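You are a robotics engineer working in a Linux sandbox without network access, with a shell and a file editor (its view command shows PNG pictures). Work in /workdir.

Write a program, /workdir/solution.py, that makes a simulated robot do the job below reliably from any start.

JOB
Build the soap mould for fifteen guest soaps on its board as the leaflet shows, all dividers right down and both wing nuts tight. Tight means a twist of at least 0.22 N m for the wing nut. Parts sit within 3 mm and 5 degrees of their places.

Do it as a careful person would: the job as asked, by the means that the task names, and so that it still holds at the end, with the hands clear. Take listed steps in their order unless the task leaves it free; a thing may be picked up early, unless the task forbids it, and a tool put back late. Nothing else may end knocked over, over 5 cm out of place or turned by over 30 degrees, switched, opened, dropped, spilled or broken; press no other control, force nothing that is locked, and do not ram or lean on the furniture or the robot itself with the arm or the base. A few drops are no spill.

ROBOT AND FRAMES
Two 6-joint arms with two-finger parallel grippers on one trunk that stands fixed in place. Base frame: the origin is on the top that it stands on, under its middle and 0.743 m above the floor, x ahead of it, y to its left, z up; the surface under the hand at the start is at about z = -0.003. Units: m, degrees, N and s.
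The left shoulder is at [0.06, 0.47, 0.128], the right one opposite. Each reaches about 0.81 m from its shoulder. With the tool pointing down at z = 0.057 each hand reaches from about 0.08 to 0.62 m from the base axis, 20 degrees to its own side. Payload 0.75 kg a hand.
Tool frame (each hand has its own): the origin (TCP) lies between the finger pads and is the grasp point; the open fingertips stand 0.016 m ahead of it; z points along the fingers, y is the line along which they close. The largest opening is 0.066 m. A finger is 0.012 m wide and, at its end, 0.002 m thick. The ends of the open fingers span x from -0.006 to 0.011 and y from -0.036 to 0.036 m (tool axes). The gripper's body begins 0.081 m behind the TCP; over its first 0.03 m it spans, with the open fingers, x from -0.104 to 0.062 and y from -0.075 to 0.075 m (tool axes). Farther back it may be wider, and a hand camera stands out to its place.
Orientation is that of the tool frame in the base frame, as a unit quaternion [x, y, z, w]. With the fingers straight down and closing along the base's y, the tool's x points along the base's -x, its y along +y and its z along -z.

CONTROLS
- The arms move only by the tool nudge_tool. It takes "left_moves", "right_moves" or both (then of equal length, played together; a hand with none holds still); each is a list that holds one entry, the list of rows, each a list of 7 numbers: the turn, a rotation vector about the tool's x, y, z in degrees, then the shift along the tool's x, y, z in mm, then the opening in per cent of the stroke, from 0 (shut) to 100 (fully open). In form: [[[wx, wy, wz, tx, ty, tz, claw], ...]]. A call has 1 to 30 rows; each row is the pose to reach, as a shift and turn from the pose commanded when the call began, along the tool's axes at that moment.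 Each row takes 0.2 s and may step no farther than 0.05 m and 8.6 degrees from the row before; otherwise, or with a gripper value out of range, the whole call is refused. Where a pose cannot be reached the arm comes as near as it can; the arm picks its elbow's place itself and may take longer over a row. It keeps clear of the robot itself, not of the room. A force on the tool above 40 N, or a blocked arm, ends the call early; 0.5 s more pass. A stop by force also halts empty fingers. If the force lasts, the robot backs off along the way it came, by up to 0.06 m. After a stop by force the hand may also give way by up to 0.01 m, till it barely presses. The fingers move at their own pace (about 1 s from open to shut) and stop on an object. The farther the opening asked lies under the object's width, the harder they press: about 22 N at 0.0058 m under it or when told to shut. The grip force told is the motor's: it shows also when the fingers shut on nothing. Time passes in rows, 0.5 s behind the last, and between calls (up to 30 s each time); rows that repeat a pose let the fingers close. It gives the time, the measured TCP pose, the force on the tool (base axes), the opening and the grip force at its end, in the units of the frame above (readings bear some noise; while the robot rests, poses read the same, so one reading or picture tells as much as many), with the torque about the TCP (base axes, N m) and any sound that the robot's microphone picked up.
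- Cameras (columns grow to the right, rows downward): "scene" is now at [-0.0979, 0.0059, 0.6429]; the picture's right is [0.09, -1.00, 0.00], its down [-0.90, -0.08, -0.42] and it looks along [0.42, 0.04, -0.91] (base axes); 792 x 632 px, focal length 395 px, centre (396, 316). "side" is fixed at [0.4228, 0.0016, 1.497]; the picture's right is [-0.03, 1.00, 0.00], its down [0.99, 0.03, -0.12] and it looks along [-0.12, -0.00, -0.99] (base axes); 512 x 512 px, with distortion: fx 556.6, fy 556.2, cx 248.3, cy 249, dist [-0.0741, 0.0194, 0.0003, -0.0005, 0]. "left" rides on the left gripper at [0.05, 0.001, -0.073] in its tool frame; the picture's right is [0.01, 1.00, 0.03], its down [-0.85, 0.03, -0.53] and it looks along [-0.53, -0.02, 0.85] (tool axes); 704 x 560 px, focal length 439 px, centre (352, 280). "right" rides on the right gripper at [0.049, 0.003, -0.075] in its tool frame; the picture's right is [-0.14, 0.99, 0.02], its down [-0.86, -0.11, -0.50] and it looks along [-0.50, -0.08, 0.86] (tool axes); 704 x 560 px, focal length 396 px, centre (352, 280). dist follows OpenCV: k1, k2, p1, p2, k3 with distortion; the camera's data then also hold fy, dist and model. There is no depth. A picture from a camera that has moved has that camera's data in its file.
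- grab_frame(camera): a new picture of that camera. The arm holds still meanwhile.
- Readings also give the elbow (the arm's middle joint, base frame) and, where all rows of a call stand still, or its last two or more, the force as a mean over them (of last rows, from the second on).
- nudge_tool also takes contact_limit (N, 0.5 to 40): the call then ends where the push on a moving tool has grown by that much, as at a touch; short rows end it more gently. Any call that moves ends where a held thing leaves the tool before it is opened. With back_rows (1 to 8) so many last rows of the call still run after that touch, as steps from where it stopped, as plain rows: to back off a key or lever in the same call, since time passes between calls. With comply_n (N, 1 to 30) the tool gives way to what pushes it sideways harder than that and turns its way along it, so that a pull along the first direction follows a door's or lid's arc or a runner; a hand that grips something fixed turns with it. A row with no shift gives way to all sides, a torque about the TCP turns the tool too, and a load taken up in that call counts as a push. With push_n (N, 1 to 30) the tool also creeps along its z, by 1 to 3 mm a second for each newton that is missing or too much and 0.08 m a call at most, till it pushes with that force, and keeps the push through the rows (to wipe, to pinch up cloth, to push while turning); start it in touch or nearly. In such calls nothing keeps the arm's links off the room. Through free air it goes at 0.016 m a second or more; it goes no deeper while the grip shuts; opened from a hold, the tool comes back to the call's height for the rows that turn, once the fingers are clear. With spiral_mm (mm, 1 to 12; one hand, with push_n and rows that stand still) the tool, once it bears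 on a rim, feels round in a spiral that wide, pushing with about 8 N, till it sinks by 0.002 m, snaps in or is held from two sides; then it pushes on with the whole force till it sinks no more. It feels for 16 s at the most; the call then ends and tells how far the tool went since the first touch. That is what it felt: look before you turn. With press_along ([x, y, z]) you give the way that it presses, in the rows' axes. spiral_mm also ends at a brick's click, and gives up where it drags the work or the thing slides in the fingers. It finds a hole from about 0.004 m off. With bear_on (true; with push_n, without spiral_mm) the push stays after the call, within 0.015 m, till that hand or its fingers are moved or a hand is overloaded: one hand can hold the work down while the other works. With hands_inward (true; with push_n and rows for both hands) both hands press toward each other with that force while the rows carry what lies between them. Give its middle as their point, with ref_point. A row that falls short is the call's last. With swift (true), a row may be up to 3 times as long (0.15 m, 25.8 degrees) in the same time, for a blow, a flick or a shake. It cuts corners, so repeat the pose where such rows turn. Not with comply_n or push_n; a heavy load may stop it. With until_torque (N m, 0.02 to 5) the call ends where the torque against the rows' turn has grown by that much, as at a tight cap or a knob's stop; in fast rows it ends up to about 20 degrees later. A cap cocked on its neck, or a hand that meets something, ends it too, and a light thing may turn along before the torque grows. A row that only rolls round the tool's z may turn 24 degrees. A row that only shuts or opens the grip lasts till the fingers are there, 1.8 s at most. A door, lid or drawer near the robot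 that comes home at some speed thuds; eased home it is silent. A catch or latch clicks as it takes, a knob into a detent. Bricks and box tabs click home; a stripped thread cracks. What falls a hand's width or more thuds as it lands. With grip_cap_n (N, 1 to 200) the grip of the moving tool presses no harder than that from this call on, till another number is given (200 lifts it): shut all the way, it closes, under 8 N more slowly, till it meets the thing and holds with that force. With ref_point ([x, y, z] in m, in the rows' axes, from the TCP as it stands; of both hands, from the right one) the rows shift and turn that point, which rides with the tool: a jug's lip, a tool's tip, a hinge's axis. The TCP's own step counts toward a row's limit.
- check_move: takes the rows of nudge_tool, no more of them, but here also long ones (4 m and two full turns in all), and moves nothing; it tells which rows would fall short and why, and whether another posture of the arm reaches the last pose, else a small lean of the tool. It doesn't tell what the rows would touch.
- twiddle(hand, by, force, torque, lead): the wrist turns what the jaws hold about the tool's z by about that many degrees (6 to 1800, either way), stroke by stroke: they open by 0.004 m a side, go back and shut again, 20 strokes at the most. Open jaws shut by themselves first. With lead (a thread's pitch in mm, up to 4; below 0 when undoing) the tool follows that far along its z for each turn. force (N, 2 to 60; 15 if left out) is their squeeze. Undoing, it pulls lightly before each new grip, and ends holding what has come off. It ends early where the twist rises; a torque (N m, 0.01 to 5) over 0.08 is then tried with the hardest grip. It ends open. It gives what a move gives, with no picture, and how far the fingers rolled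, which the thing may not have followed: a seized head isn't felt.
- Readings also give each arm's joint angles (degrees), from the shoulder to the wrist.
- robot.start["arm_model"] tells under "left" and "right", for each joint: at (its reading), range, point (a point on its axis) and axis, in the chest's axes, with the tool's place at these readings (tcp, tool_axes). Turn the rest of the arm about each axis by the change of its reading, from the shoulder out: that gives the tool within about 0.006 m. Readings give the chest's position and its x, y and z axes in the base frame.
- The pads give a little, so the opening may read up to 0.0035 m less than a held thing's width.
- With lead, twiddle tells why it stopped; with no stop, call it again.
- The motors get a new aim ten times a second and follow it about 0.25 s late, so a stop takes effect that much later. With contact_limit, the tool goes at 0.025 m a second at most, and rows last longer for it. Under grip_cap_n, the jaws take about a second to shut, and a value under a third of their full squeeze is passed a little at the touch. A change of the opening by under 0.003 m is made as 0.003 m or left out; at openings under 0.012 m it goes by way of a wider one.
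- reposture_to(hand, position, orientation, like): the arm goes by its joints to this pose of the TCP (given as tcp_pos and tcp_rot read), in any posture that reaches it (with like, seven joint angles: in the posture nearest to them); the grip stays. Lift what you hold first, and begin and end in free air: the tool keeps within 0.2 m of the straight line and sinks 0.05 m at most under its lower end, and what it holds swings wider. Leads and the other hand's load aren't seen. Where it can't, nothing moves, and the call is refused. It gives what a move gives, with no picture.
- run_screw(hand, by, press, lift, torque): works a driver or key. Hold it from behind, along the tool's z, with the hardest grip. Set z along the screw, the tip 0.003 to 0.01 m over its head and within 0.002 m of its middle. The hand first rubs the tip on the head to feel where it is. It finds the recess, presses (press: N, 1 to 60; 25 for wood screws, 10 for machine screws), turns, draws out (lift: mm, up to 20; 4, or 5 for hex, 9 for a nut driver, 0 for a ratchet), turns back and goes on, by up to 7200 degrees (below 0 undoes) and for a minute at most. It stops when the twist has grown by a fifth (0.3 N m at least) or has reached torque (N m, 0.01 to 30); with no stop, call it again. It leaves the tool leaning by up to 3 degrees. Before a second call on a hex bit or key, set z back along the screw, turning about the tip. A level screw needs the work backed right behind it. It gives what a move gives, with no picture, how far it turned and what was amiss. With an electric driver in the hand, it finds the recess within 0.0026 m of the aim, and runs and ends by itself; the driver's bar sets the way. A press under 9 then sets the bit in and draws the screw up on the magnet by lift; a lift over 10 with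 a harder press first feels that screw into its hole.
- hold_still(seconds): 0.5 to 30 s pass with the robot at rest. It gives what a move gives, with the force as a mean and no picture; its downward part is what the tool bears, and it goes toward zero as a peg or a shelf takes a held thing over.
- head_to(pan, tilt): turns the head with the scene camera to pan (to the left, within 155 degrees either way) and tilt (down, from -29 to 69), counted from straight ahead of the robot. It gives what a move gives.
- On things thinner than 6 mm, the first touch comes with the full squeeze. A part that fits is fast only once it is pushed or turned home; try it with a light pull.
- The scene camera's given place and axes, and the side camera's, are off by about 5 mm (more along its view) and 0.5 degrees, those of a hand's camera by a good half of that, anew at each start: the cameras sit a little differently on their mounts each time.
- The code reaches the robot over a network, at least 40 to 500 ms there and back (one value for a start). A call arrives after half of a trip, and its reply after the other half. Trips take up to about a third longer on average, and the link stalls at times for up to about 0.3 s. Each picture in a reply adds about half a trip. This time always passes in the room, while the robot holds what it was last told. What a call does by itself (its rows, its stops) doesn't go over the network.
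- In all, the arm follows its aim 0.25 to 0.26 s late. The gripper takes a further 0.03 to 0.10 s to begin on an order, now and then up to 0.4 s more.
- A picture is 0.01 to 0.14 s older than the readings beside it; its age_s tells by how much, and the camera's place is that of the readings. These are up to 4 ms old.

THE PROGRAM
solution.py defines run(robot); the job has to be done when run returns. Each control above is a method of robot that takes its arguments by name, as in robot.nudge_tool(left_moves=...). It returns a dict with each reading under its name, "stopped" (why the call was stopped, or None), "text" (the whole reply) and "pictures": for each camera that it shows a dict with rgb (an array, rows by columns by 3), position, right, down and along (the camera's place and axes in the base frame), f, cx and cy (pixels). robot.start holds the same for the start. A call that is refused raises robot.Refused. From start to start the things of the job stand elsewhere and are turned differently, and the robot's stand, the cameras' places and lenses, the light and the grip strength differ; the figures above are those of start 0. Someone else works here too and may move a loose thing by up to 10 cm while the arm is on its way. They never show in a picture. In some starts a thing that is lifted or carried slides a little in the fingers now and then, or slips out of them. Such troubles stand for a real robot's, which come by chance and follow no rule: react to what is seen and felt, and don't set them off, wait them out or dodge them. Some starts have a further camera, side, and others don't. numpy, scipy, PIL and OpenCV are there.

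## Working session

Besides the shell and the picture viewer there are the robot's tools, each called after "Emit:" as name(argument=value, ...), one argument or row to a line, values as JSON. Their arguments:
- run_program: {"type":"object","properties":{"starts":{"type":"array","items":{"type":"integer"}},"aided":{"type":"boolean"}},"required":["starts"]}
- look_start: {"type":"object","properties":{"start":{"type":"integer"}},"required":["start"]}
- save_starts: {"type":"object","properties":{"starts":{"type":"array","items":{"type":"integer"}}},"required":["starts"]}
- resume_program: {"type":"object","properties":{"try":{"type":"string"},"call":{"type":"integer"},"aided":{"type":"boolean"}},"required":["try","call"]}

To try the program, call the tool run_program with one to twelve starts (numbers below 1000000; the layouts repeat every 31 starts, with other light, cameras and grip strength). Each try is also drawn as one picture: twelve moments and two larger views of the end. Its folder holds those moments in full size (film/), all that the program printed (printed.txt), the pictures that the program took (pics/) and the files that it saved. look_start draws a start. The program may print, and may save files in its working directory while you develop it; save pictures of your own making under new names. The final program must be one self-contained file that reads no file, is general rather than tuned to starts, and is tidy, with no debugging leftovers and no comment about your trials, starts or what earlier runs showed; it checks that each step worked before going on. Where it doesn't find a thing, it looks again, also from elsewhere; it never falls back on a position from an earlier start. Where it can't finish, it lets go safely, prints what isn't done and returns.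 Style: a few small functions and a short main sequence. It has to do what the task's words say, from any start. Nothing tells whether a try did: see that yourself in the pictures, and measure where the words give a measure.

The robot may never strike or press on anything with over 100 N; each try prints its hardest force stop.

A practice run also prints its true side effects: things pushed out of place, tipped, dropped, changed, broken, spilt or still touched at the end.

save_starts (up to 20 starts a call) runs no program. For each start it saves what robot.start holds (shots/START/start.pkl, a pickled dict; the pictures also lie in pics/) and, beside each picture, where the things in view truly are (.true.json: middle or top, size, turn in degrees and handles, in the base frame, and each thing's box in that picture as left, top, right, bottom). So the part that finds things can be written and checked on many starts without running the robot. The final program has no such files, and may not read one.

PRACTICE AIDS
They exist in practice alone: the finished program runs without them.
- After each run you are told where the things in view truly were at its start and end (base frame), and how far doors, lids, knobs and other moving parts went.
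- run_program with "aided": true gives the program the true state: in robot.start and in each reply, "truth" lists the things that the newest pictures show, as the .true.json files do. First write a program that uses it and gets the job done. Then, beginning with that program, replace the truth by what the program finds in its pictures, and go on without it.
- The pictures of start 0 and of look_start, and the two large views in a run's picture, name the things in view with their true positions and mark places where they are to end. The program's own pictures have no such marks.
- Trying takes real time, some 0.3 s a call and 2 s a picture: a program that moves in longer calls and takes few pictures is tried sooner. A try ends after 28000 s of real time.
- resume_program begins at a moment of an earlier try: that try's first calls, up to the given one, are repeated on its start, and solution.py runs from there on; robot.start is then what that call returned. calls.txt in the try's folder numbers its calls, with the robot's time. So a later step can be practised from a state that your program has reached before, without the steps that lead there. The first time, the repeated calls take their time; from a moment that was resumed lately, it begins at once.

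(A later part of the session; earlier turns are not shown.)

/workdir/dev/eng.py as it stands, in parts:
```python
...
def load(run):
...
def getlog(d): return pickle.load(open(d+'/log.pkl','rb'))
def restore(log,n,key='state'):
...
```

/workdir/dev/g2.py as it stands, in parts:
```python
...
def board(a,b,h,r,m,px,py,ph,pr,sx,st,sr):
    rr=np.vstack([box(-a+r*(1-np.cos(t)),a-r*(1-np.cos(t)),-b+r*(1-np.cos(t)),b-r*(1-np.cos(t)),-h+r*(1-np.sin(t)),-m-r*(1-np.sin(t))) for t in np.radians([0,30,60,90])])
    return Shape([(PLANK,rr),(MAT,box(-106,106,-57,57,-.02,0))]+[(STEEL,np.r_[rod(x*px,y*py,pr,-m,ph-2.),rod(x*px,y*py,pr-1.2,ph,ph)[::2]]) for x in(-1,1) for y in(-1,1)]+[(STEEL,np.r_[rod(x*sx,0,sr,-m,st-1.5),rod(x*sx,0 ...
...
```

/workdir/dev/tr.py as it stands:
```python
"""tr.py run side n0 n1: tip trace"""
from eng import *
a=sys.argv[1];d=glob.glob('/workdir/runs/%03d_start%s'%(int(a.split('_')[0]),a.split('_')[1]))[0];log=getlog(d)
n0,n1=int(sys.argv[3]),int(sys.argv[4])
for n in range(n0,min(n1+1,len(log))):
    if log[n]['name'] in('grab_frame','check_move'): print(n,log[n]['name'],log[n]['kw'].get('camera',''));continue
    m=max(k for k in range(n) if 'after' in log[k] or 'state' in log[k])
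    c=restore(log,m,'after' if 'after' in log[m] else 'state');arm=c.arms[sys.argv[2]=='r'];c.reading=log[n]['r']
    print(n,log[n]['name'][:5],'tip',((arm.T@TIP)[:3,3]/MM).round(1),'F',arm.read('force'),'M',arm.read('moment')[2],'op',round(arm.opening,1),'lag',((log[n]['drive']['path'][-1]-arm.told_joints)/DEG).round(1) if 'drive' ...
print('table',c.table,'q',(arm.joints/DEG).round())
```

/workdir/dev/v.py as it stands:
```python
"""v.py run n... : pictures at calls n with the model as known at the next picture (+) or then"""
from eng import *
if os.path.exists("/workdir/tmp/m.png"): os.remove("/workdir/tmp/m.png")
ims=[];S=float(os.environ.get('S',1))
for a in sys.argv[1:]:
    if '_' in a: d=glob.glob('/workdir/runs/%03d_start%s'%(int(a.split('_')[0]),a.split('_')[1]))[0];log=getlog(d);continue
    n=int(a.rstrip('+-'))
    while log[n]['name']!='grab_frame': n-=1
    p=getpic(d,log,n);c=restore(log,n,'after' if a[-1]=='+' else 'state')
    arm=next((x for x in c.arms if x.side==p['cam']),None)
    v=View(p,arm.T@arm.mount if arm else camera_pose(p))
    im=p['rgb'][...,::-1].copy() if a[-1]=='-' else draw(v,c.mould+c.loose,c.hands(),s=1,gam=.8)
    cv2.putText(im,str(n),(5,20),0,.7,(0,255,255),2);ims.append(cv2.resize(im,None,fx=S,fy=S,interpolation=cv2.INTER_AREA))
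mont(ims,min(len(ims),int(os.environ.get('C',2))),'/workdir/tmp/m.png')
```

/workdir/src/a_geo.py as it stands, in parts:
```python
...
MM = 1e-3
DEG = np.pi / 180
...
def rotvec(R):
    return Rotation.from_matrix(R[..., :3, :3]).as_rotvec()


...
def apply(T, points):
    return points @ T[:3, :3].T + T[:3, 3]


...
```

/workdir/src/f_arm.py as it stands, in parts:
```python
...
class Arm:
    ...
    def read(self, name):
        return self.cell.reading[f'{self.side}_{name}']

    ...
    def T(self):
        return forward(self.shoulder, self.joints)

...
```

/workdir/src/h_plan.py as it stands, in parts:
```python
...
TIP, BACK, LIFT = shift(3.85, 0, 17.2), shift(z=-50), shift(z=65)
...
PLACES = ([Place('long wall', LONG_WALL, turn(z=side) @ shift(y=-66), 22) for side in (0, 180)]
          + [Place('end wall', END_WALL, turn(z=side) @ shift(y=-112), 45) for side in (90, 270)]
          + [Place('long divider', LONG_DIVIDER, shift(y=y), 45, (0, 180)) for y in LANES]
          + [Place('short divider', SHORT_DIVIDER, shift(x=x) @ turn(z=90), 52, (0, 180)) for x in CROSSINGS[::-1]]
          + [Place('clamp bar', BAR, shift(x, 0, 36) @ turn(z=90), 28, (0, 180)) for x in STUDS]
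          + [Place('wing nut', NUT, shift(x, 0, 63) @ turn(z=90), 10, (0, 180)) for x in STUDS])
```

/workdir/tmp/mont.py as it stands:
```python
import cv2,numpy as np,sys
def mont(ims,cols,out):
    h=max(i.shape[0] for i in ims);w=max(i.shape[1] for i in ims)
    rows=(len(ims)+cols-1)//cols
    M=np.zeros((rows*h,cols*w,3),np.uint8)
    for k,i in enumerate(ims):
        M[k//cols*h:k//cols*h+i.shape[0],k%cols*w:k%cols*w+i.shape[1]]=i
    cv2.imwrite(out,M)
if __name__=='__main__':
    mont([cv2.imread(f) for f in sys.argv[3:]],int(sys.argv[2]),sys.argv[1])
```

Emit:
run_program(
  starts=[31,32,33,34,35,36,37,38],
  aided=true,
)

```text
start 31: the program ran to its end; ended at 2767 s after 1168 calls; force stops 0; side effects: none; picture: runs/030_start31/film.png
truly, at the start (base frame, m): long wall middle [0.265, 0.217, 0.02], turned -2.0 degrees; end wall middle [0.42, 0.001, 0.02], turned 78.0 degrees; long wall middle [0.339, 0.278, 0.02], turned 10.0 degrees; end wall middle [0.413, -0.164, 0.02], turned 31.0 degrees; long divider middle [0.316, -0.226, 0.027], turned 1.0 degrees; long divider middle [0.316, -0.262, 0.027], turned 1.0 degrees; short divider middle [0.317, -0.298, 0.027], turned 1.0 degrees; short divider middle [0.318, -0.334, 0.027], turned 1.0 degrees; short divider middle [0.318, -0.37, 0.027], turned 1.0 degrees; short divider middle [0.319, -0.406, 0.027], turned 1.0 degrees; clamp bar middle [0.364, 0.357, 0.008], turned 95.0 degrees; clamp bar middle [0.308, 0.469, 0.008], turned 76.0 degrees; wing nut middle [0.111, 0.342, 0.004], turned -139.0 degrees; wing nut middle [0.186, 0.316, 0.004], turned 96.0 degrees; leaflet middle [0.618, 0.03, 0.13], turned -85.0 degrees; cornflower jar middle [0.603, -0.378, 0.054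], turned -115.0 degrees
truly, at the end (base frame, m): long wall middle [0.353, -0.001, 0.036], turned -89.0 degrees; end wall middle [0.285, 0.11, 0.036], turned 1.0 degrees; long wall middle [0.22, -0.003, 0.036], turned 91.0 degrees; end wall middle [0.289, -0.114, 0.036], turned -179.0 degrees; long divider middle [0.306, -0.001, 0.039], turned -89.0 degrees; long divider middle [0.267, -0.001, 0.039], turned 91.0 degrees; short divider middle [0.286, 0.063, 0.039], turned 1.0 degrees; short divider middle [0.287, 0.021, 0.039], turned -179.0 degrees; short divider middle [0.288, -0.022, 0.039], turned -179.0 degrees; short divider middle [0.288, -0.065, 0.04], turned 1.0 degrees; clamp bar middle [0.289, -0.129, 0.06], turned 91.0 degrees; clamp bar middle [0.284, 0.124, 0.06], turned -89.0 degrees; wing nut middle [0.284, 0.125, 0.08], turned 139.0 degrees; wing nut middle [0.289, -0.129, 0.08], turned 153.0 degrees; cornflower jar middle [0.603, -0.378, 0.054], turned -115.0 degrees
The mould is built and both wing nuts are tight.

start 32: the program ran to its end; ended at 3850 s after 1675 calls; force stops 2, the hardest at 60 N; side effects: none; picture: runs/030_start32/film.png
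truly, at the start (base frame, m): long wall middle [0.315, 0.257, 0.014], turned -9.0 degrees; end wall middle [0.382, 0.158, 0.014], turned 129.0 degrees; long wall middle [0.288, 0.324, 0.014], turned -176.0 degrees; end wall middle [0.435, 0.022, 0.014], turned -99.0 degrees; long divider middle [0.265, -0.185, 0.021], turned -2.0 degrees; long divider middle [0.264, -0.221, 0.021], turned -2.0 degrees; short divider middle [0.263, -0.257, 0.021], turned -2.0 degrees; short divider middle [0.262, -0.293, 0.021], turned -2.0 degrees; short divider middle [0.261, -0.329, 0.021], turned -2.0 degrees; short divider middle [0.259, -0.365, 0.021], turned -2.0 degrees; clamp bar middle [0.451, 0.458, 0.002], turned 80.0 degrees; clamp bar middle [0.225, 0.513, 0.002], turned -30.0 degrees; wing nut middle [0.145, 0.177, -0.002], turned 89.0 degrees; wing nut middle [0.003, 0.311, -0.002], turned 64.0 degrees; leaflet middle [0.594, 0.02, 0.124], turned -91.0 degrees; cornflower jar middle [0.604, -0.361, 0.048], turned -31.0 degrees
truly, at the end (base frame, m): long wall middle [0.314, 0.039, 0.03], turned -92.0 degrees; end wall middle [0.252, 0.153, 0.03], turned -2.0 degrees; long wall middle [0.182, 0.043, 0.03], turned 88.0 degrees; end wall middle [0.245, -0.071, 0.03], turned 178.0 degrees; long divider middle [0.268, 0.041, 0.033], turned 88.0 degrees; long divider middle [0.229, 0.043, 0.033], turned -92.0 degrees; short divider middle [0.251, 0.107, 0.033], turned -2.0 degrees; short divider middle [0.249, 0.064, 0.033], turned 178.0 degrees; short divider middle [0.248, 0.021, 0.033], turned 178.0 degrees; short divider middle [0.247, -0.022, 0.033], turned -2.0 degrees; clamp bar middle [0.244, -0.087, 0.053], turned -92.0 degrees; clamp bar middle [0.252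, 0.169, 0.053], turned -92.0 degrees; wing nut middle [0.244, -0.086, 0.074], turned -57.0 degrees; wing nut middle [0.252, 0.168, 0.074], turned -45.0 degrees; cornflower jar middle [0.604, -0.361, 0.048], turned -31.0 degrees; soap flake jar middle [0.623, -0.514, 0.048], turned -105.0 degrees
The mould is built and both wing nuts are tight.

start 33: the program ran to its end; ended at 1206 s after 441 calls; force stops 1, the hardest at 40 N; side effects: mould long1 is still touched; picture: runs/030_start33/film.png
truly, at the start (base frame, m): long wall middle [0.389, 0.291, 0.014], turned -18.0 degrees; end wall middle [0.435, 0.091, 0.014], turned 130.0 degrees; long wall middle [0.438, 0.379, 0.014], turned -5.0 degrees; end wall middle [0.449, -0.057, 0.014], turned 14.0 degrees; long divider middle [0.317, -0.122, 0.022], turned -2.0 degrees; long divider middle [0.316, -0.158, 0.022], turned -2.0 degrees; short divider middle [0.315, -0.194, 0.022], turned -2.0 degrees; short divider middle [0.314, -0.23, 0.022], turned -2.0 degrees; short divider middle [0.313, -0.266, 0.022], turned -2.0 degrees; short divider middle [0.312, -0.302, 0.022], turned -2.0 degrees; clamp bar middle [0.405, 0.426, 0.002], turned -91.0 degrees; clamp bar middle [0.437, 0.547, 0.002], turned -5.0 degrees; wing nut middle [0.196, 0.5, -0.001], turned 35.0 degrees; wing nut middle [0.181, 0.554, -0.001], turned -29.0 degrees; leaflet middle [0.638, 0.092, 0.125], turned -91.0 degrees; cornflower jar middle [0.64, -0.301, 0.048], turned -124.0 degrees
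truly, at the end (base frame, m): long wall middle [0.364, 0.102, 0.03], turned -92.0 degrees; end wall middle [0.304, 0.188, 0.037], turned -40.0 degrees; long wall middle [0.233, 0.105, 0.03], turned 88.0 degrees; end wall middle [0.208, -0.489, 0.287], turned 90.0 degrees; long divider middle [0.317, -0.51, 0.237], turned 180.0 degrees; long divider middle [0.321, -0.47, 0.289], turned 0.0 degrees; short divider middle [0.315, -0.194, 0.022], turned -2.0 degrees; short divider middle [0.314, -0.23, 0.022], turned -2.0 degrees; short divider middle [0.313, -0.266, 0.022], turned -2.0 degrees; short divider middle [0.312, -0.302, 0.022], turned -2.0 degrees; clamp bar middle [0.405, 0.426, 0.002], turned -91.0 degrees; clamp bar middle [0.437, 0.547, 0.002], turned -5.0 degrees; wing nut middle [0.196, 0.5, -0.001], turned 35.0 degrees; wing nut middle [0.181, 0.554, -0.001], turned -29.0 degrees
Given up: there is no room to set the part down.
The hands are not clear: there is no room to set the part down.
Not done: long divider, short divider, short divider, short divider, short divider, clamp bar, clamp bar, wing nut, wing nut

start 34: the program ran to its end; ended at 2785 s after 1240 calls; force stops 1, the hardest at 40 N; side effects: none; picture: runs/030_start34/film.png
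truly, at the start (base frame, m): long wall middle [0.307, 0.252, 0.016], turned 9.0 degrees; end wall middle [0.134, -0.065, 0.016], turned -68.0 degrees; long wall middle [0.225, 0.29, 0.016], turned 12.0 degrees; end wall middle [0.413, 0.208, 0.016], turned -164.0 degrees; long divider middle [0.327, -0.21, 0.024], turned 9.0 degrees; long divider middle [0.333, -0.246, 0.024], turned 9.0 degrees; short divider middle [0.338, -0.281, 0.024], turned 9.0 degrees; short divider middle [0.344, -0.317, 0.024], turned 9.0 degrees; short divider middle [0.35, -0.352, 0.024], turned 9.0 degrees; short divider middle [0.355, -0.388, 0.024], turned 9.0 degrees; clamp bar middle [0.38, 0.385, 0.004], turned 115.0 degrees; clamp bar middle [0.322, 0.464, 0.004], turned -45.0 degrees; wing nut middle [0.163, 0.347, 0.004], turned -104.0 degrees; wing nut middle [0.041, 0.267, 0.001], turned -173.0 degrees; leaflet middle [0.574, -0.029, 0.126], turned -68.0 degrees
truly, at the end (base frame, m): long wall middle [0.332, 0.019, 0.032], turned -81.0 degrees; end wall middle [0.285, -0.102, 0.032], turned -171.0 degrees; long wall middle [0.202, -0.002, 0.032], turned 99.0 degrees; end wall middle [0.25, 0.12, 0.032], turned 9.0 degrees; long divider middle [0.286, 0.013, 0.036], turned -81.0 degrees; long divider middle [0.248, 0.006, 0.036], turned -81.0 degrees; short divider middle [0.257, 0.073, 0.036], turned 9.0 degrees; short divider middle [0.264, 0.031, 0.036], turned 9.0 degrees; short divider middle [0.271, -0.012, 0.036], turned 9.0 degrees; short divider middle [0.277, -0.054, 0.036], turned 9.0 degrees; clamp bar middle [0.288, -0.118, 0.056], turned 105.0 degrees; clamp bar middle [0.247, 0.134, 0.056], turned 99.0 degrees; wing nut middle [0.287, -0.117, 0.077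], turned 144.0 degrees; wing nut middle [0.247, 0.134, 0.077], turned 162.0 degrees
The mould is built and both wing nuts are tight.

start 35: the program ran to its end; ended at 2980 s after 1495 calls; force stops 0; side effects: none; picture: runs/030_start35/film.png
truly, at the start (base frame, m): long wall middle [0.085, 0.29, 0.019], turned 14.0 degrees; end wall middle [0.514, -0.142, 0.019], turned 92.0 degrees; long wall middle [0.129, 0.102, 0.019], turned -174.0 degrees; end wall middle [0.458, -0.192, 0.019], turned -54.0 degrees; long divider middle [0.351, -0.291, 0.026], turned 6.0 degrees; long divider middle [0.355, -0.327, 0.026], turned 6.0 degrees; short divider middle [0.359, -0.362, 0.026], turned 6.0 degrees; short divider middle [0.362, -0.398, 0.026], turned 6.0 degrees; short divider middle [0.369, -0.433, 0.026], turned 6.0 degrees; short divider middle [0.342, -0.471, 0.026], turned 6.0 degrees; clamp bar middle [0.362, 0.218, 0.007], turned -83.0 degrees; clamp bar middle [0.351, 0.407, 0.007], turned -100.0 degrees; wing nut middle [0.242, 0.232, 0.003], turned 27.0 degrees; wing nut middle [0.231, 0.385, 0.003], turned 60.0 degrees; leaflet middle [0.629, 0.045, 0.129], turned -86.0 degrees
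truly, at the end (base frame, m): long wall middle [0.238, -0.077, 0.035], turned 96.0 degrees; end wall middle [0.316, -0.181, 0.035], turned -174.0 degrees; long wall middle [0.369, -0.063, 0.035], turned -84.0 degrees; end wall middle [0.292, 0.042, 0.035], turned 6.0 degrees; long divider middle [0.323, -0.068, 0.038], turned 96.0 degrees; long divider middle [0.285, -0.072, 0.038], turned 96.0 degrees; short divider middle [0.297, -0.006, 0.038], turned 5.0 degrees; short divider middle [0.302, -0.049, 0.038], turned -174.0 degrees; short divider middle [0.306, -0.092, 0.038], turned -175.0 degrees; short divider middle [0.311, -0.134, 0.038], turned -175.0 degrees; clamp bar middle [0.317, -0.196, 0.059], turned 96.0 degrees; clamp bar middle [0.291, 0.057, 0.059], turned -85.0 degrees; wing nut middle [0.316, -0.196, 0.079], turned -35.0 degrees; wing nut middle [0.29, 0.057, 0.079], turned 154.0 degrees
The mould is built and both wing nuts are tight.

start 36: the program ran to its end; ended at 2827 s after 1259 calls; force stops 0; side effects: none; picture: runs/030_start36/film.png
truly, at the start (base frame, m): long wall middle [0.317, 0.139, 0.014], turned 9.0 degrees; end wall middle [0.421, -0.042, 0.014], turned 95.0 degrees; long wall middle [0.348, 0.193, 0.014], turned 11.0 degrees; end wall middle [0.464, -0.18, 0.014], turned 139.0 degrees; long divider middle [0.33, -0.301, 0.021], turned 8.0 degrees; long divider middle [0.335, -0.337, 0.021], turned 8.0 degrees; short divider middle [0.34, -0.372, 0.021], turned 8.0 degrees; short divider middle [0.345, -0.408, 0.021], turned 8.0 degrees; short divider middle [0.354, -0.441, 0.021], turned 8.0 degrees; short divider middle [0.355, -0.479, 0.021], turned 8.0 degrees; clamp bar middle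 [0.406, 0.248, 0.002], turned -81.0 degrees; clamp bar middle [0.299, 0.403, 0.002], turned -141.0 degrees; wing nut middle [0.086, 0.054, -0.002], turned 170.0 degrees; wing nut middle [0.245, 0.25, -0.002], turned -127.0 degrees; cornflower jar middle [0.654, -0.454, 0.048], turned -60.0 degrees
truly, at the end (base frame, m): long wall middle [0.339, -0.072, 0.03], turned -82.0 degrees; end wall middle [0.259, 0.03, 0.03], turned 8.0 degrees; long wall middle [0.208, -0.091, 0.03], turned 98.0 degrees; end wall middle [0.29, -0.192, 0.03], turned -172.0 degrees; long divider middle [0.294, -0.078, 0.033], turned -82.0 degrees; long divider middle [0.255, -0.084, 0.033], turned 98.0 degrees; short divider middle [0.265, -0.017, 0.033], turned -171.0 degrees; short divider middle [0.271, -0.06, 0.033], turned 8.0 degrees; short divider middle [0.277, -0.102, 0.033], turned 8.0 degrees; short divider middle [0.283, -0.145, 0.033], turned 8.0 degrees; clamp bar middle [0.292, -0.207, 0.054], turned 98.0 degrees; clamp bar middle [0.257, 0.043, 0.054], turned -82.0 degrees; wing nut middle [0.291, -0.208, 0.074], turned 152.0 degrees; wing nut middle [0.256, 0.044, 0.074], turned 136.0 degrees; cornflower jar middle [0.654, -0.454, 0.048], turned -60.0 degrees
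The mould is built and both wing nuts are tight.

start 37: the program ran to its end; ended at 2909 s after 1386 calls; force stops 0; side effects: none; picture: runs/030_start37/film.png
truly, at the start (base frame, m): long wall middle [0.139, 0.164, 0.016], turned -97.0 degrees; end wall middle [0.413, 0.109, 0.016], turned 87.0 degrees; long wall middle [0.443, 0.312, 0.016], turned -11.0 degrees; end wall middle [0.425, -0.069, 0.016], turned -67.0 degrees; long divider middle [0.258, -0.191, 0.024], turned -11.0 degrees; long divider middle [0.251, -0.226, 0.024], turned -11.0 degrees; short divider middle [0.244, -0.261, 0.024], turned -11.0 degrees; short divider middle [0.238, -0.297, 0.024], turned -11.0 degrees; short divider middle [0.231, -0.332, 0.024], turned -11.0 degrees; short divider middle [0.22, -0.368, 0.024], turned -11.0 degrees; clamp bar middle [0.365, 0.203, 0.004], turned 88.0 degrees; clamp bar middle [0.464, 0.462, 0.004], turned 95.0 degrees; wing nut middle [0.301, 0.41, 0.001], turned -106.0 degrees; wing nut middle [0.213, 0.411, 0.001], turned -5.0 degrees; leaflet middle [0.616, -0.022, 0.126], turned -100.0 degrees; cornflower jar middle [0.496, -0.443, 0.05], turned -81.0 degrees
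truly, at the end (base frame, m): long wall middle [0.34, 0.023, 0.032], turned -101.0 degrees; end wall middle [0.297, 0.145, 0.032], turned -11.0 degrees; long wall middle [0.21, 0.048, 0.032], turned 79.0 degrees; end wall middle [0.255, -0.075, 0.032], turned 169.0 degrees; long divider middle [0.295, 0.032, 0.036], turned 79.0 degrees; long divider middle [0.257, 0.04, 0.036], turned 79.0 degrees; short divider middle [0.288, 0.099, 0.036], turned 169.0 degrees; short divider middle [0.28, 0.057, 0.036], turned -11.0 degrees; short divider middle [0.272, 0.015, 0.036], turned -10.0 degrees; short divider middle [0.264, -0.027, 0.036], turned -10.0 degrees; clamp bar middle [0.252, -0.091, 0.056], turned -101.0 degrees; clamp bar middle [0.299, 0.159, 0.056], turned -101.0 degrees; wing nut middle [0.252, -0.09, 0.077], turned -43.0 degrees; wing nut middle [0.299, 0.16, 0.077], turned 137.0 degrees; cornflower jar middle [0.496, -0.443, 0.05], turned -81.0 degrees; soap flake jar middle [0.558, -0.564, 0.05], turned -103.0 degrees
The mould is built and both wing nuts are tight.

start 38: the program ran to its end; ended at 2038 s after 849 calls; force stops 3, the hardest at 40 N; side effects: mould cross0 is still touched; picture: runs/030_start38/film.png
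truly, at the start (base frame, m): long wall middle [0.461, 0.114, 0.016], turned 83.0 degrees; end wall middle [0.534, 0.208, 0.016], turned -86.0 degrees; long wall middle [0.272, 0.335, 0.016], turned 0.0 degrees; end wall middle [0.439, -0.144, 0.016], turned -2.0 degrees; long divider middle [0.324, -0.183, 0.024], turned -5.0 degrees; long divider middle [0.321, -0.219, 0.024], turned -5.0 degrees; short divider middle [0.319, -0.255, 0.024], turned -5.0 degrees; short divider middle [0.316, -0.291, 0.024], turned -5.0 degrees; short divider middle [0.313, -0.327, 0.024], turned -5.0 degrees; short divider middle [0.31, -0.363, 0.024], turned -5.0 degrees; clamp bar middle [0.465, 0.372, 0.004], turned -96.0 degrees; clamp bar middle [0.42, 0.495, 0.004], turned 83.0 degrees; wing nut middle [0.313, 0.246, 0.001], turned 117.0 degrees; wing nut middle [0.294, 0.389, 0.001], turned -117.0 degrees; cornflower jar middle [0.61, -0.411, 0.05], turned -65.0 degrees; leaflet middle [0.654, 0.051, 0.127], turned -95.0 degrees
truly, at the end (base frame, m): long wall middle [0.383, 0.037, 0.032], turned -95.0 degrees; end wall middle [0.362, 0.184, 0.016], turned -94.0 degrees; long wall middle [0.251, 0.049, 0.032], turned 85.0 degrees; end wall middle [0.28, -0.103, 0.017], turned 94.0 degrees; long divider middle [0.298, 0.187, 0.011], turned -95.0 degrees; long divider middle [0.308, 0.029, 0.02], turned -90.0 degrees; short divider middle [0.299, 0.467, 0.318], turned -178.0 degrees; short divider middle [0.316, -0.291, 0.024], turned -5.0 degrees; short divider middle [0.313, -0.327, 0.024], turned -5.0 degrees; short divider middle [0.31, -0.363, 0.024], turned -5.0 degrees; clamp bar middle [0.465, 0.372, 0.004], turned -96.0 degrees; clamp bar middle [0.42,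 0.495, 0.004], turned 83.0 degrees; wing nut middle [0.312, 0.249, 0.0], turned 118.0 degrees; wing nut middle [0.294, 0.389, 0.001], turned -117.0 degrees; cornflower jar middle [0.61, -0.411, 0.05], turned -65.0 degrees; soap flake jar middle [0.645, -0.527, 0.05], turned -65.0 degrees
Given up: there is no room to set the part down.
The hands are not clear: there is no room to set the part down.
Not done: short divider, short divider, short divider, short divider, clamp bar, clamp bar, wing nut, wing nut
```

```bash
cd /workdir; for s in 33 38; do echo "== $s"; cut -c1-150 runs/030_start$s/notes.txt | head -42; done
```

```text
== 33
49: PLAN long wall [[left .00 0]] 
82:   ENTER ok k4 h [9.8 6.3] seen .55 [.52 .49] [-3.6 -2.4]
92: LEFT [.81 .81] [-.52 -.08]
93: DONE long wall
98: PLAN long wall [[left .00 0]] 
107: STOPPED stopped in row 8 (left hand): the held thing left the tool; the commanded pose is now the measured one
107: TROUBLE fetch 1 stopped in row 8 (left hand): the held thing left the tool; the commanded pose is now the 
113: PLAN long wall [[left .00 0]] 
128: regrip [.30 .96] [.51 -.15 8.6 .79 -.16 -.21]
136:   ENTER ok k2 h [5.7 10.6] seen -.64 [-.23 -.13] [-2.6 -5.0]
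146: LEFT [.97 .98] [-.95 -1.1]
147: DONE long wall
151: PLAN end wall [[left -.02 15]] 
173:   ENTER NO k1 h [10.7 8.4] seen -.35 [.62 .05] [.04 -.93]
176:   ENTER ok k1 h [10.7 8.4] seen .90 [-1.6 -1.0] [-7.0 -6.6]
189: LEFT [.98 .97] [-.15 -.41]
190: DONE end wall
195: PLAN end wall [[right .03 0]] 
211: regrip [.86 .85] [.29 .84 -2.7 -.15 -.74 .06]
223:   ENTER ok k0 h [4.8 6.2] seen -.68 [-.85 -.87] [-7.0 -7.4]
236: LEFT [.99 .99] [-.40 -.23]
237: DONE end wall
240: PLAN long divider [[right .00 30]] 
253: regrip [.88 .88] [-2.7 .64 -.06 -.30 .04 .08]
263:   ENTER ok k2 h [7.6 10.7] seen -.25 [.65 .52] [-2.6 -3.3]
269: down 21.9 [[1.3 1.2] [-.24 .02] [30.3 32.7]] 9.5
272: down 16.7 [[1.2 1.2] [-.39 -.07] [23.1 25.5]] 4.2
275: down 9.5 [[1.4 1.3] [-.42 -.32] [20.3 23.9]] 11.2
278: down 5.9 [[1.3 1.3] [-.61 -.36] [16.0 19.1]] 12.1
281: down -.93 [[1.2 1.2] [-.26 -.92] [9.8 13.3]] 11.6
301:   ENTER ok k2 h [4.7 7.0] seen -.58 [.88 .13] [-2.4 -3.4]
310: down -.55 [[1.4 1.3] [-.72 -.86] [8.6 12.7]] 11.9
313: down -3.3 [[1.4 1.3] [-.76 -.89] [7.5 11.0]] 12.9
320: LEFT [.93 .94] [.02 .30]
321: DONE long divider
324: PLAN long divider [[right -.02 15]] 
350:   ENTER NO k0 h [3.3 4.8] seen .77 [.30 .10] [-.34 -.06]
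353:   ENTER ok k0 h [3.3 4.8] seen -.54 [.84 -.49] [-2.9 -2.0]
362: down 15.5 [[1.1 1.1] [-.49 -.52] [22.9 27.1]] 11.0
365: down 11.1 [[1.6 1.6] [-.55 -.68] [19.5 24.2]] 8.7
368: down 6.2 [[1.8 1.7] [-2.3 -1.0] [17.7 23.7]] 16.0
371: down 3.7 [[1.9 1.8] [-2.3 -1.2] [14.5 22.6]] 15.9
== 38
53: PLAN long wall [[left .00 0]] 
83:   ENTER NO k3 h [13.6 9.6] seen .49 [.22 .96] [-2.0 -.66]
86:   ENTER NO k3 h [13.6 9.6] seen .13 [.78 .44] [-1.7 -.42]
89:   ENTER ok k3 h [13.6 9.6] seen .31 [-.39 .41] [-6.4 -6.1]
99: LEFT [.93 .93] [-.77 -.27]
100: DONE long wall
105: PLAN long wall [[left .00 0]] 
136:   ENTER ok k5 h [6.3 12.3] seen -.68 [-.82 .01] [-3.9 -3.3]
146: LEFT [.99 .99] [-2.2 -1.1]
147: DONE long wall
150: PLAN end wall [[left .02 15]] 
193:   ENTER ok k11 h [7.1 5.9] seen -.54 [-1.5 -1.8] [-4.5 -4.0]
209: LEFT [.96 .96] [-.54 -.63]
210: DONE end wall
215: PLAN end wall [[right .02 15]] 
237:   ENTER ok k0 h [5.3 6.5] seen -.30 [-.67 -.39] [-4.4 -4.8]
250: LEFT [.99 .99] [-.36 -.17]
251: DONE end wall
254: PLAN long divider [[right .00 15]] 
269: regrip [.91 .92] [-2.5 -.71 -1.2 -.04 .53 -.29]
288:   ENTER ok k5 h [6.1 8.4] seen .17 [.26 -.01] [-2.8 -3.5]
300: down -.97 [[1.3 1.2] [-.35 -.29] [2.5 5.8]] 11.3
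303: regrip [.64 .57] [.94 .16 -.28 .01 1.2 .32]
303: down -14.8 [[-.43 -.75] [.22 -1.3] [4.5 -7.1]] 15.9
306: regrip [.65 .64] [-.31 .19 -1.5 -.35 2.0 .13]
306: down -21.8 [[.73 .65] [-.27 -1.6] [4.8 -.75]] 10.8
309: regrip [.70 .60] [1.7 -.33 -1.2 -.51 2.5 .05]
313: LEFT [.80 .82] [-.63 -.97]
314: DONE long divider
319: PLAN long divider [[right .00 15]] 
347:   ENTER NO k0 h [7.0 8.8] seen -.23 [.14 -.07] [-1.1 -2.7]
350:   ENTER ok k0 h [7.0 8.8] seen -.46 [-.12 -.27] [-6.2 -6.9]
356: down 15.5 [[.58 .57] [.44 -.02] [22.9 25.3]] 10.9
359: down 9.3 [[.38 .37] [.40 .19] [14.6 16.7]] 4.7
362: down .67 [[.58 .57] [.30 .22] [5.4 7.5]] 8.6
369: LEFT [.91 .92] [.03 .53]
370: DONE long divider
373: PLAN short divider [[right -.03 30] [left .03 15]] 
387: regrip [.91 .97] [-5.2 -2.3 13.9 -.18 7.4 .74]
401: regrip [.31 .77] [1.5 -.15 -9.0 1.1 8.3 -.89]
417:   ENTER ok k2 h [4.1 5.8] seen -.35 [-.27 -.23] [-2.5 -2.2]
420: regrip [.88 .88] [.75 .13 -.27 .03 3.9 -.13]
```

```bash
cd /workdir && for s in 33 38; do echo "== $s"; cut -c1-130 runs/030_start$s/notes.txt | tail -n +43 | head -14; done; cd dev; S=.6 C=3 python3 v.py 30_33 281+ 371+ 380- 30_38 300+ 306+ 430-
```

```text
== 33
382: regrip [.61 .28] [-.02 -.92 .34 .03 -.00 .13]
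392: regrip [.69 .69] [-.09 -.07 -.65 -1.9 -.05 .31]
392:   ENTER NO k5 h [5.4 7.2] seen .72 [1.3 1.0] [.10 .32]
395:   ENTER ok k5 h [5.4 7.2] seen .67 [-.26 -.04] [-6.9 -5.2]
401: regrip [.92 .92] [.30 -.37 -.24 .19 -2.6 -.02]
401: down 13.6 [[1.3 1.1] [-.67 -.57] [13.3 24.3]] 7.1
402: STOPPED stopped in row 7 (right hand): the force on the tool passed its limit at 40 N (the readings are from after the stop);
402: TROUBLE insert 1 stopped in row 7 (right hand): the force on the tool passed its limit at 40 N (the reading
415: regrip [.47 .32] [.37 .80 -.29 -.02 .51 -1.9]
415: TROUBLE insert 2 the part is not seen in the fingers
426: regrip [.60 .15] [.43 -.77 1.9 .12 -1.2 -.57]
436: regrip [.39 .12] [-3.0 .41 .26 1.3 -1.9 -.46]
436: TROUBLE insert 3 the part is not seen in the fingers
436: TROUBLE fetch 1 the part is not seen in the fingers
== 38
420: down 35.8 [[-1.9 -2.2] [-.34 -.01] [47.4 40.2]] 7.9
423: regrip [.90 .90] [.47 .10 -.74 .03 6.6 -.11]
423: down 31.4 [[-2.5 -3.0] [-.49 -.23] [48.0 36.6]] 4.6
426: regrip [.86 .86] [-.01 -.20 -.14 .02 7.1 .22]
426: down 30.0 [[-3.0 -3.7] [.12 -.00] [46.8 34.3]] 2.2
427: TROUBLE insert 1 a pose was out of reach
443: regrip [.65 .66] [-.14 -.72 -.75 1.9 -.47 .08]
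447: regrip [.62 .63] [-.38 .13 .17 2.6 -.24 -.03]
447:   ENTER ok k0 h [6.8 8.1] seen .31 [-.09 -1.0] [-2.5 -2.5]
450: regrip [.77 .78] [.59 -.18 .07 3.3 .67 .62]
456: regrip [.67 .68] [1.3 .62 .34 -.17 3.3 -.11]
456: down 22.5 [[-.76 -.87] [-2.0 -3.1] [37.3 32.5]] 11.9
459: regrip [.51 .60] [.67 .44 -.47 -.30 6.2 .39]
459: down 21.3 [[-.95 -1.5] [-2.1 -3.5] [39.3 28.8]] 15.1
```

View /workdir/tmp/m.png

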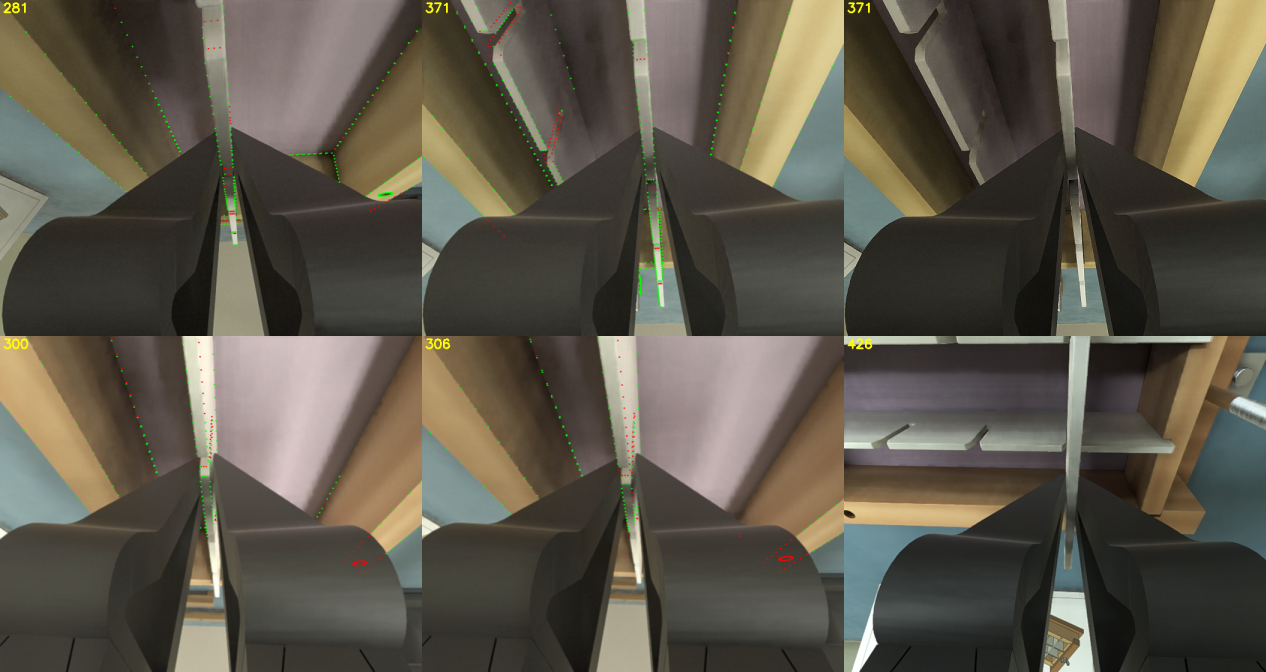

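```bash
cd /workdir/dev; S=.6 C=3 python3 v.py 30_33 370- 381- 400- 30_38 419- 425- 458-; python3 tr.py 30_33 r 351 373 | grep -v grab
```

```text
351 nudge tip [277.9  85.5  87.1] F [12.1, 26.8, 3.3] M 0.06 op 2.1 lag 
354 nudge tip [277.5  86.2  78. ] F [5.3, 12.0, 11.7] M -0.06 op 2.1 lag 
357 nudge tip [277.4  86.7  72.4] F [-7.3, -19.4, 3.5] M -0.03 op 2.1 lag 
360 nudge tip [277.7  86.3  69.6] F [0.0, 0.4, 11.0] M 0.05 op 2.1 lag 
363 nudge tip [277.6  87.5  66.9] F [-1.1, -5.5, 8.7] M 0.06 op 2.1 lag 
366 nudge tip [279.1  88.4  65.3] F [4.2, 0.2, 16.0] M 0.1 op 2.1 lag 
369 nudge tip [278.9  88.7  62.1] F [0.2, -3.0, 15.9] M 0.1 op 2.1 lag 
372 nudge tip [279.2  87.9  98.8] F [-0.9, -2.9, -9.6] M 0.0 op 2.1 lag [ 0.  -0.4  0.1  0.2 -0.3  0. ]
373 nudge tip [277.7  88.4  93.9] F [-8.6, -21.2, -3.1] M 0.03 op 2.1 lag [ 0.   0.3 -1.1 -0.1  0.6  0.3]
table -0.002605071794283124 q [ 66.  45.  45.   5.  78. -22.]
```

View /workdir/tmp/m.png

```text
The path /workdir/tmp/m.png does not exist. Please provide a valid path.
```

```bash
cd /workdir/dev; S=.6 C=3 python3 v.py 30_33 370- 381- 400- 30_38 419- 425- 458- 2>&1 | tail -3; ls -la ../tmp/m.png
```

```text
-rw-r--r-- 1 agent agent 1108593 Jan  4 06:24 ../tmp/m.png
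```

View /workdir/tmp/m.png

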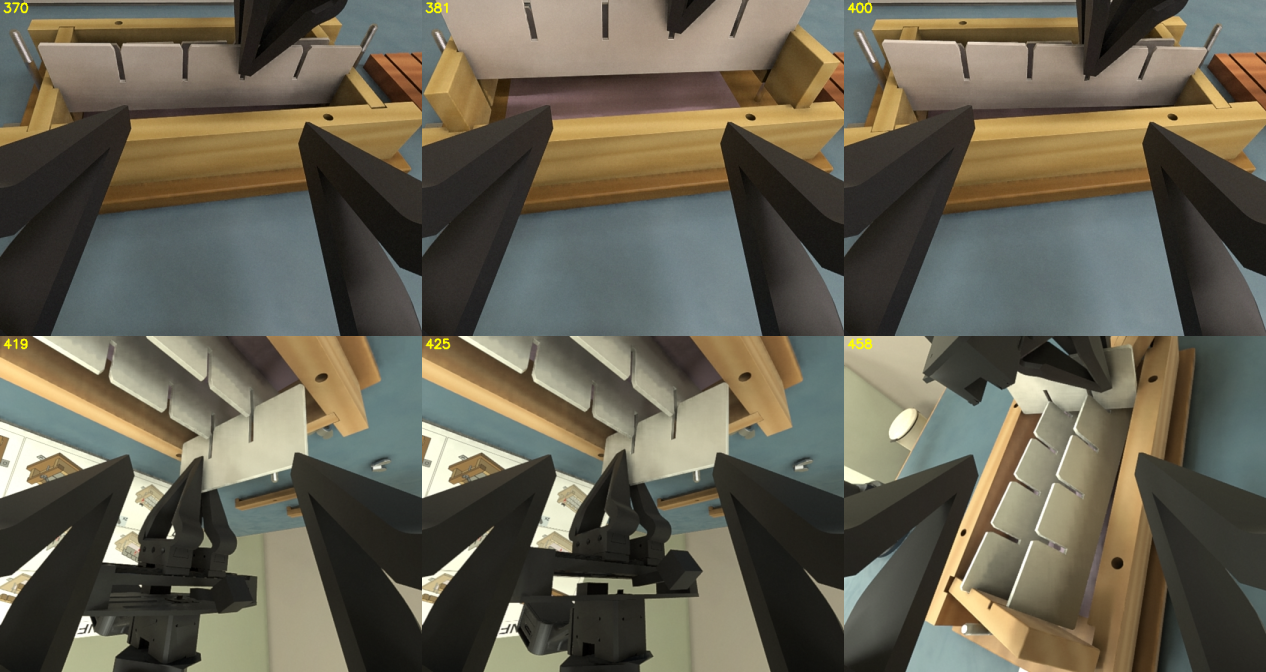

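```bash
cd /workdir/dev; cat > gr.py <<'EOF'
"""gr.py run n0 n1: grip and part pose per gauge"""
from eng import *
a=sys.argv[1];d=glob.glob('/workdir/runs/%03d_start%s'%(int(a.split('_')[0]),a.split('_')[1]))[0];log=getlog(d)
for n in range(int(sys.argv[2]),int(sys.argv[3])+1):
    if log[n]['name']!='grab_frame' or log[n+1]['name']=='grab_frame' or 'after' not in log[n]: continue
    c=restore(log,n,'after');arm=next((x for x in c.arms if x.load),None)
    if not arm: continue
    pl=PLACES[len(c.mould)-1];g=min(c.board.T@np.array(pl.poses),key=lambda T:norm(T-arm.load.T));r=inv(g)@arm.load.T
    print(n,'gripY',(arm.grip[[0,2],1]/DEG).round(1),'off',round(apply(arm.grip,arm.load.shape.middle)[1]/MM,1),'tip',((inv(arm.grip)@TIP)[[0,2],3]/MM).round(),'handroll',round(arm.T[2,1]/DEG,1),'part',(r[:3,3]/MM).round(1),(rotvec(r)/DEG).round(1),'op',round(arm.opening,1),'Fz',arm.read('force')[2])
EOF
python3 gr.py 30_33 250 283;echo; python3 gr.py 30_33 335 372; echo; python3 gr.py 30_38 265 310
```

```text
253 gripY [-0.3  0.1] off 0.1 tip [-0. 30.] handroll 0.2 part [-0.4 -1.  64.1] [ 0.3  0.3 -0.1] op 1.8 Fz -2.3
258 gripY [-0.4 -0. ] off 0.1 tip [-0. 30.] handroll -0.5 part [ 0.9 -0.5 54.1] [-0.3 -0.8 -0. ] op 1.8 Fz 1.2
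263 gripY [-0.4  0. ] off 0.1 tip [-0. 30.] handroll 0.1 part [-0.3  0.8 42.1] [ 0.3  0.2 -0.1] op 1.8 Fz -0.6
266 gripY [-0.3  0.1] off 0.1 tip [-0. 30.] handroll -0.2 part [ 1.2  0.7 35.1] [-0.1 -0.4 -0.1] op 1.8 Fz 7.1
269 gripY [-0.2 -0.6] off 0.2 tip [-0. 30.] handroll -0.1 part [ 1.2  0.2 31.5] [ 0.6 -0.6  0.1] op 1.8 Fz 9.5
272 gripY [ 0.  -0.3] off 0.2 tip [-1. 30.] handroll -1.0 part [ 1.1  0.1 24.3] [-0.8 -0.6  0.1] op 1.8 Fz 4.2
275 gripY [-0.2 -0.7] off 0.3 tip [-1. 30.] handroll -0.4 part [ 1.3 -0.1 22.1] [ 0.3 -0.9  0. ] op 1.8 Fz 11.2
278 gripY [-0.1 -0.6] off 0.3 tip [-1. 30.] handroll -1.1 part [ 1.3 -0.2 17.5] [-0.5 -0.8  0. ] op 1.8 Fz 12.1
281 gripY [-0.2 -0.5] off 0.2 tip [ 0. 30.] handroll -0.8 part [ 1.2 -0.3 11.6] [-0.3 -0.9 -0.2] op 1.8 Fz 11.6

339 gripY [-0.   0.9] off -0.4 tip [-22.  31.] handroll 0.5 part [ 1.5  0.  65.3] [-0.3  0.5 -0.4] op 2.1 Fz -5.2
347 gripY [-0.1  0.5] off -0.2 tip [-23.  31.] handroll 0.7 part [ 1.2 -0.2 49. ] [ 0.2 -0.4  0.2] op 2.1 Fz 3.6
350 gripY [0.  0.8] off -0.4 tip [-23.  31.] handroll 0.8 part [ 1.4  0.1 44.8] [ 0.1 -0.1  0.2] op 2.1 Fz 3.3
353 gripY [-0.3  0.9] off -0.5 tip [-23.  30.] handroll 0.9 part [ 0.1  0.1 42.5] [ 0.1 -0.2 -0.1] op 2.1 Fz 3.3
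356 gripY [-0.2  0.8] off -0.4 tip [-23.  31.] handroll 0.7 part [ 0.6  0.2 33.3] [-0.  -0.7 -0.1] op 2.1 Fz 11.7
359 gripY [-0.2  1. ] off -0.4 tip [-23.  31.] handroll 0.5 part [ 0.7  0.3 27.9] [-0.4 -0.8 -0.1] op 2.1 Fz 3.5
362 gripY [0.  0.8] off -0.3 tip [-22.  31.] handroll 0.7 part [ 0.6  0.2 25. ] [-0.  -1.1 -0.1] op 2.1 Fz 11.0
365 gripY [0.  0.8] off -0.3 tip [-21.  31.] handroll 0.5 part [ 1.   0.1 21.8] [-0.3 -1.2 -0.1] op 2.1 Fz 8.7
368 gripY [0.3 0.2] off -0.0 tip [-20.  30.] handroll 0.2 part [ 1.2 -0.9 20.7] [-0.1 -1.6  0.3] op 2.1 Fz 16.0
371 gripY [0.3 0.3] off 0.0 tip [-20.  30.] handroll -0.2 part [ 1.3 -1.  18.5] [-0.6 -2.1  0.2] op 2.1 Fz 15.9

269 gripY [-0.1  0.1] off -0.0 tip [-1. 31.] handroll -0.1 part [ 0.8  0.8 66.2] [-0.2  0.5  0.5] op 1.9 Fz -3.5
280 gripY [-0.2  0.1] off -0.1 tip [-1. 31.] handroll -0.6 part [ 0.1 -0.3 53.4] [-0.6 -0.5 -0.1] op 1.9 Fz -3.6
288 gripY [-0.1  0.3] off -0.1 tip [-1. 31.] handroll -0.1 part [-0.2  0.4 41.8] [-0.4  0.2 -0.2] op 1.9 Fz 2.3
291 gripY [-0.   0.1] off -0.1 tip [-1. 31.] handroll 0.3 part [-0.4  0.  30.8] [ 0.1 -0.2 -0.3] op 1.9 Fz 8.3
294 gripY [-0.1  0.3] off -0.1 tip [-3. 30.] handroll -0.0 part [ 0.5  0.2 21.1] [-0.2 -0.4 -0.2] op 1.9 Fz 7.7
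297 gripY [0.  0.1] off -0.0 tip [-3. 30.] handroll 0.2 part [ 0.6  0.  11.7] [ 0.1 -0.7 -0.1] op 1.9 Fz 8.2
300 gripY [-0.   0.1] off -0.0 tip [-3. 30.] handroll -0.1 part [0.9 0.  4.1] [-0.2 -0.9 -0.1] op 1.9 Fz 11.3
303 gripY [-0.4  0. ] off -0.2 tip [-2. 32.] handroll -0.4 part [-0.9 -0.2 -1.3] [-0.3  3.1 -0.6] op 1.9 Fz 15.9
306 gripY [-0.6 -0.3] off 0.4 tip [ 2. 28.] handroll -0.5 part [ 0.4 -0.6  2. ] [ 0.   1.5 -0.5] op 1.9 Fz 10.8
309 gripY [-0.6 -1.1] off 0.1 tip [ 3. 28.] handroll -0.9 part [ 1.3 -1.1 -0.2] [ 0.3  0.2 -0.1] op 2.2 Fz 27.4
```

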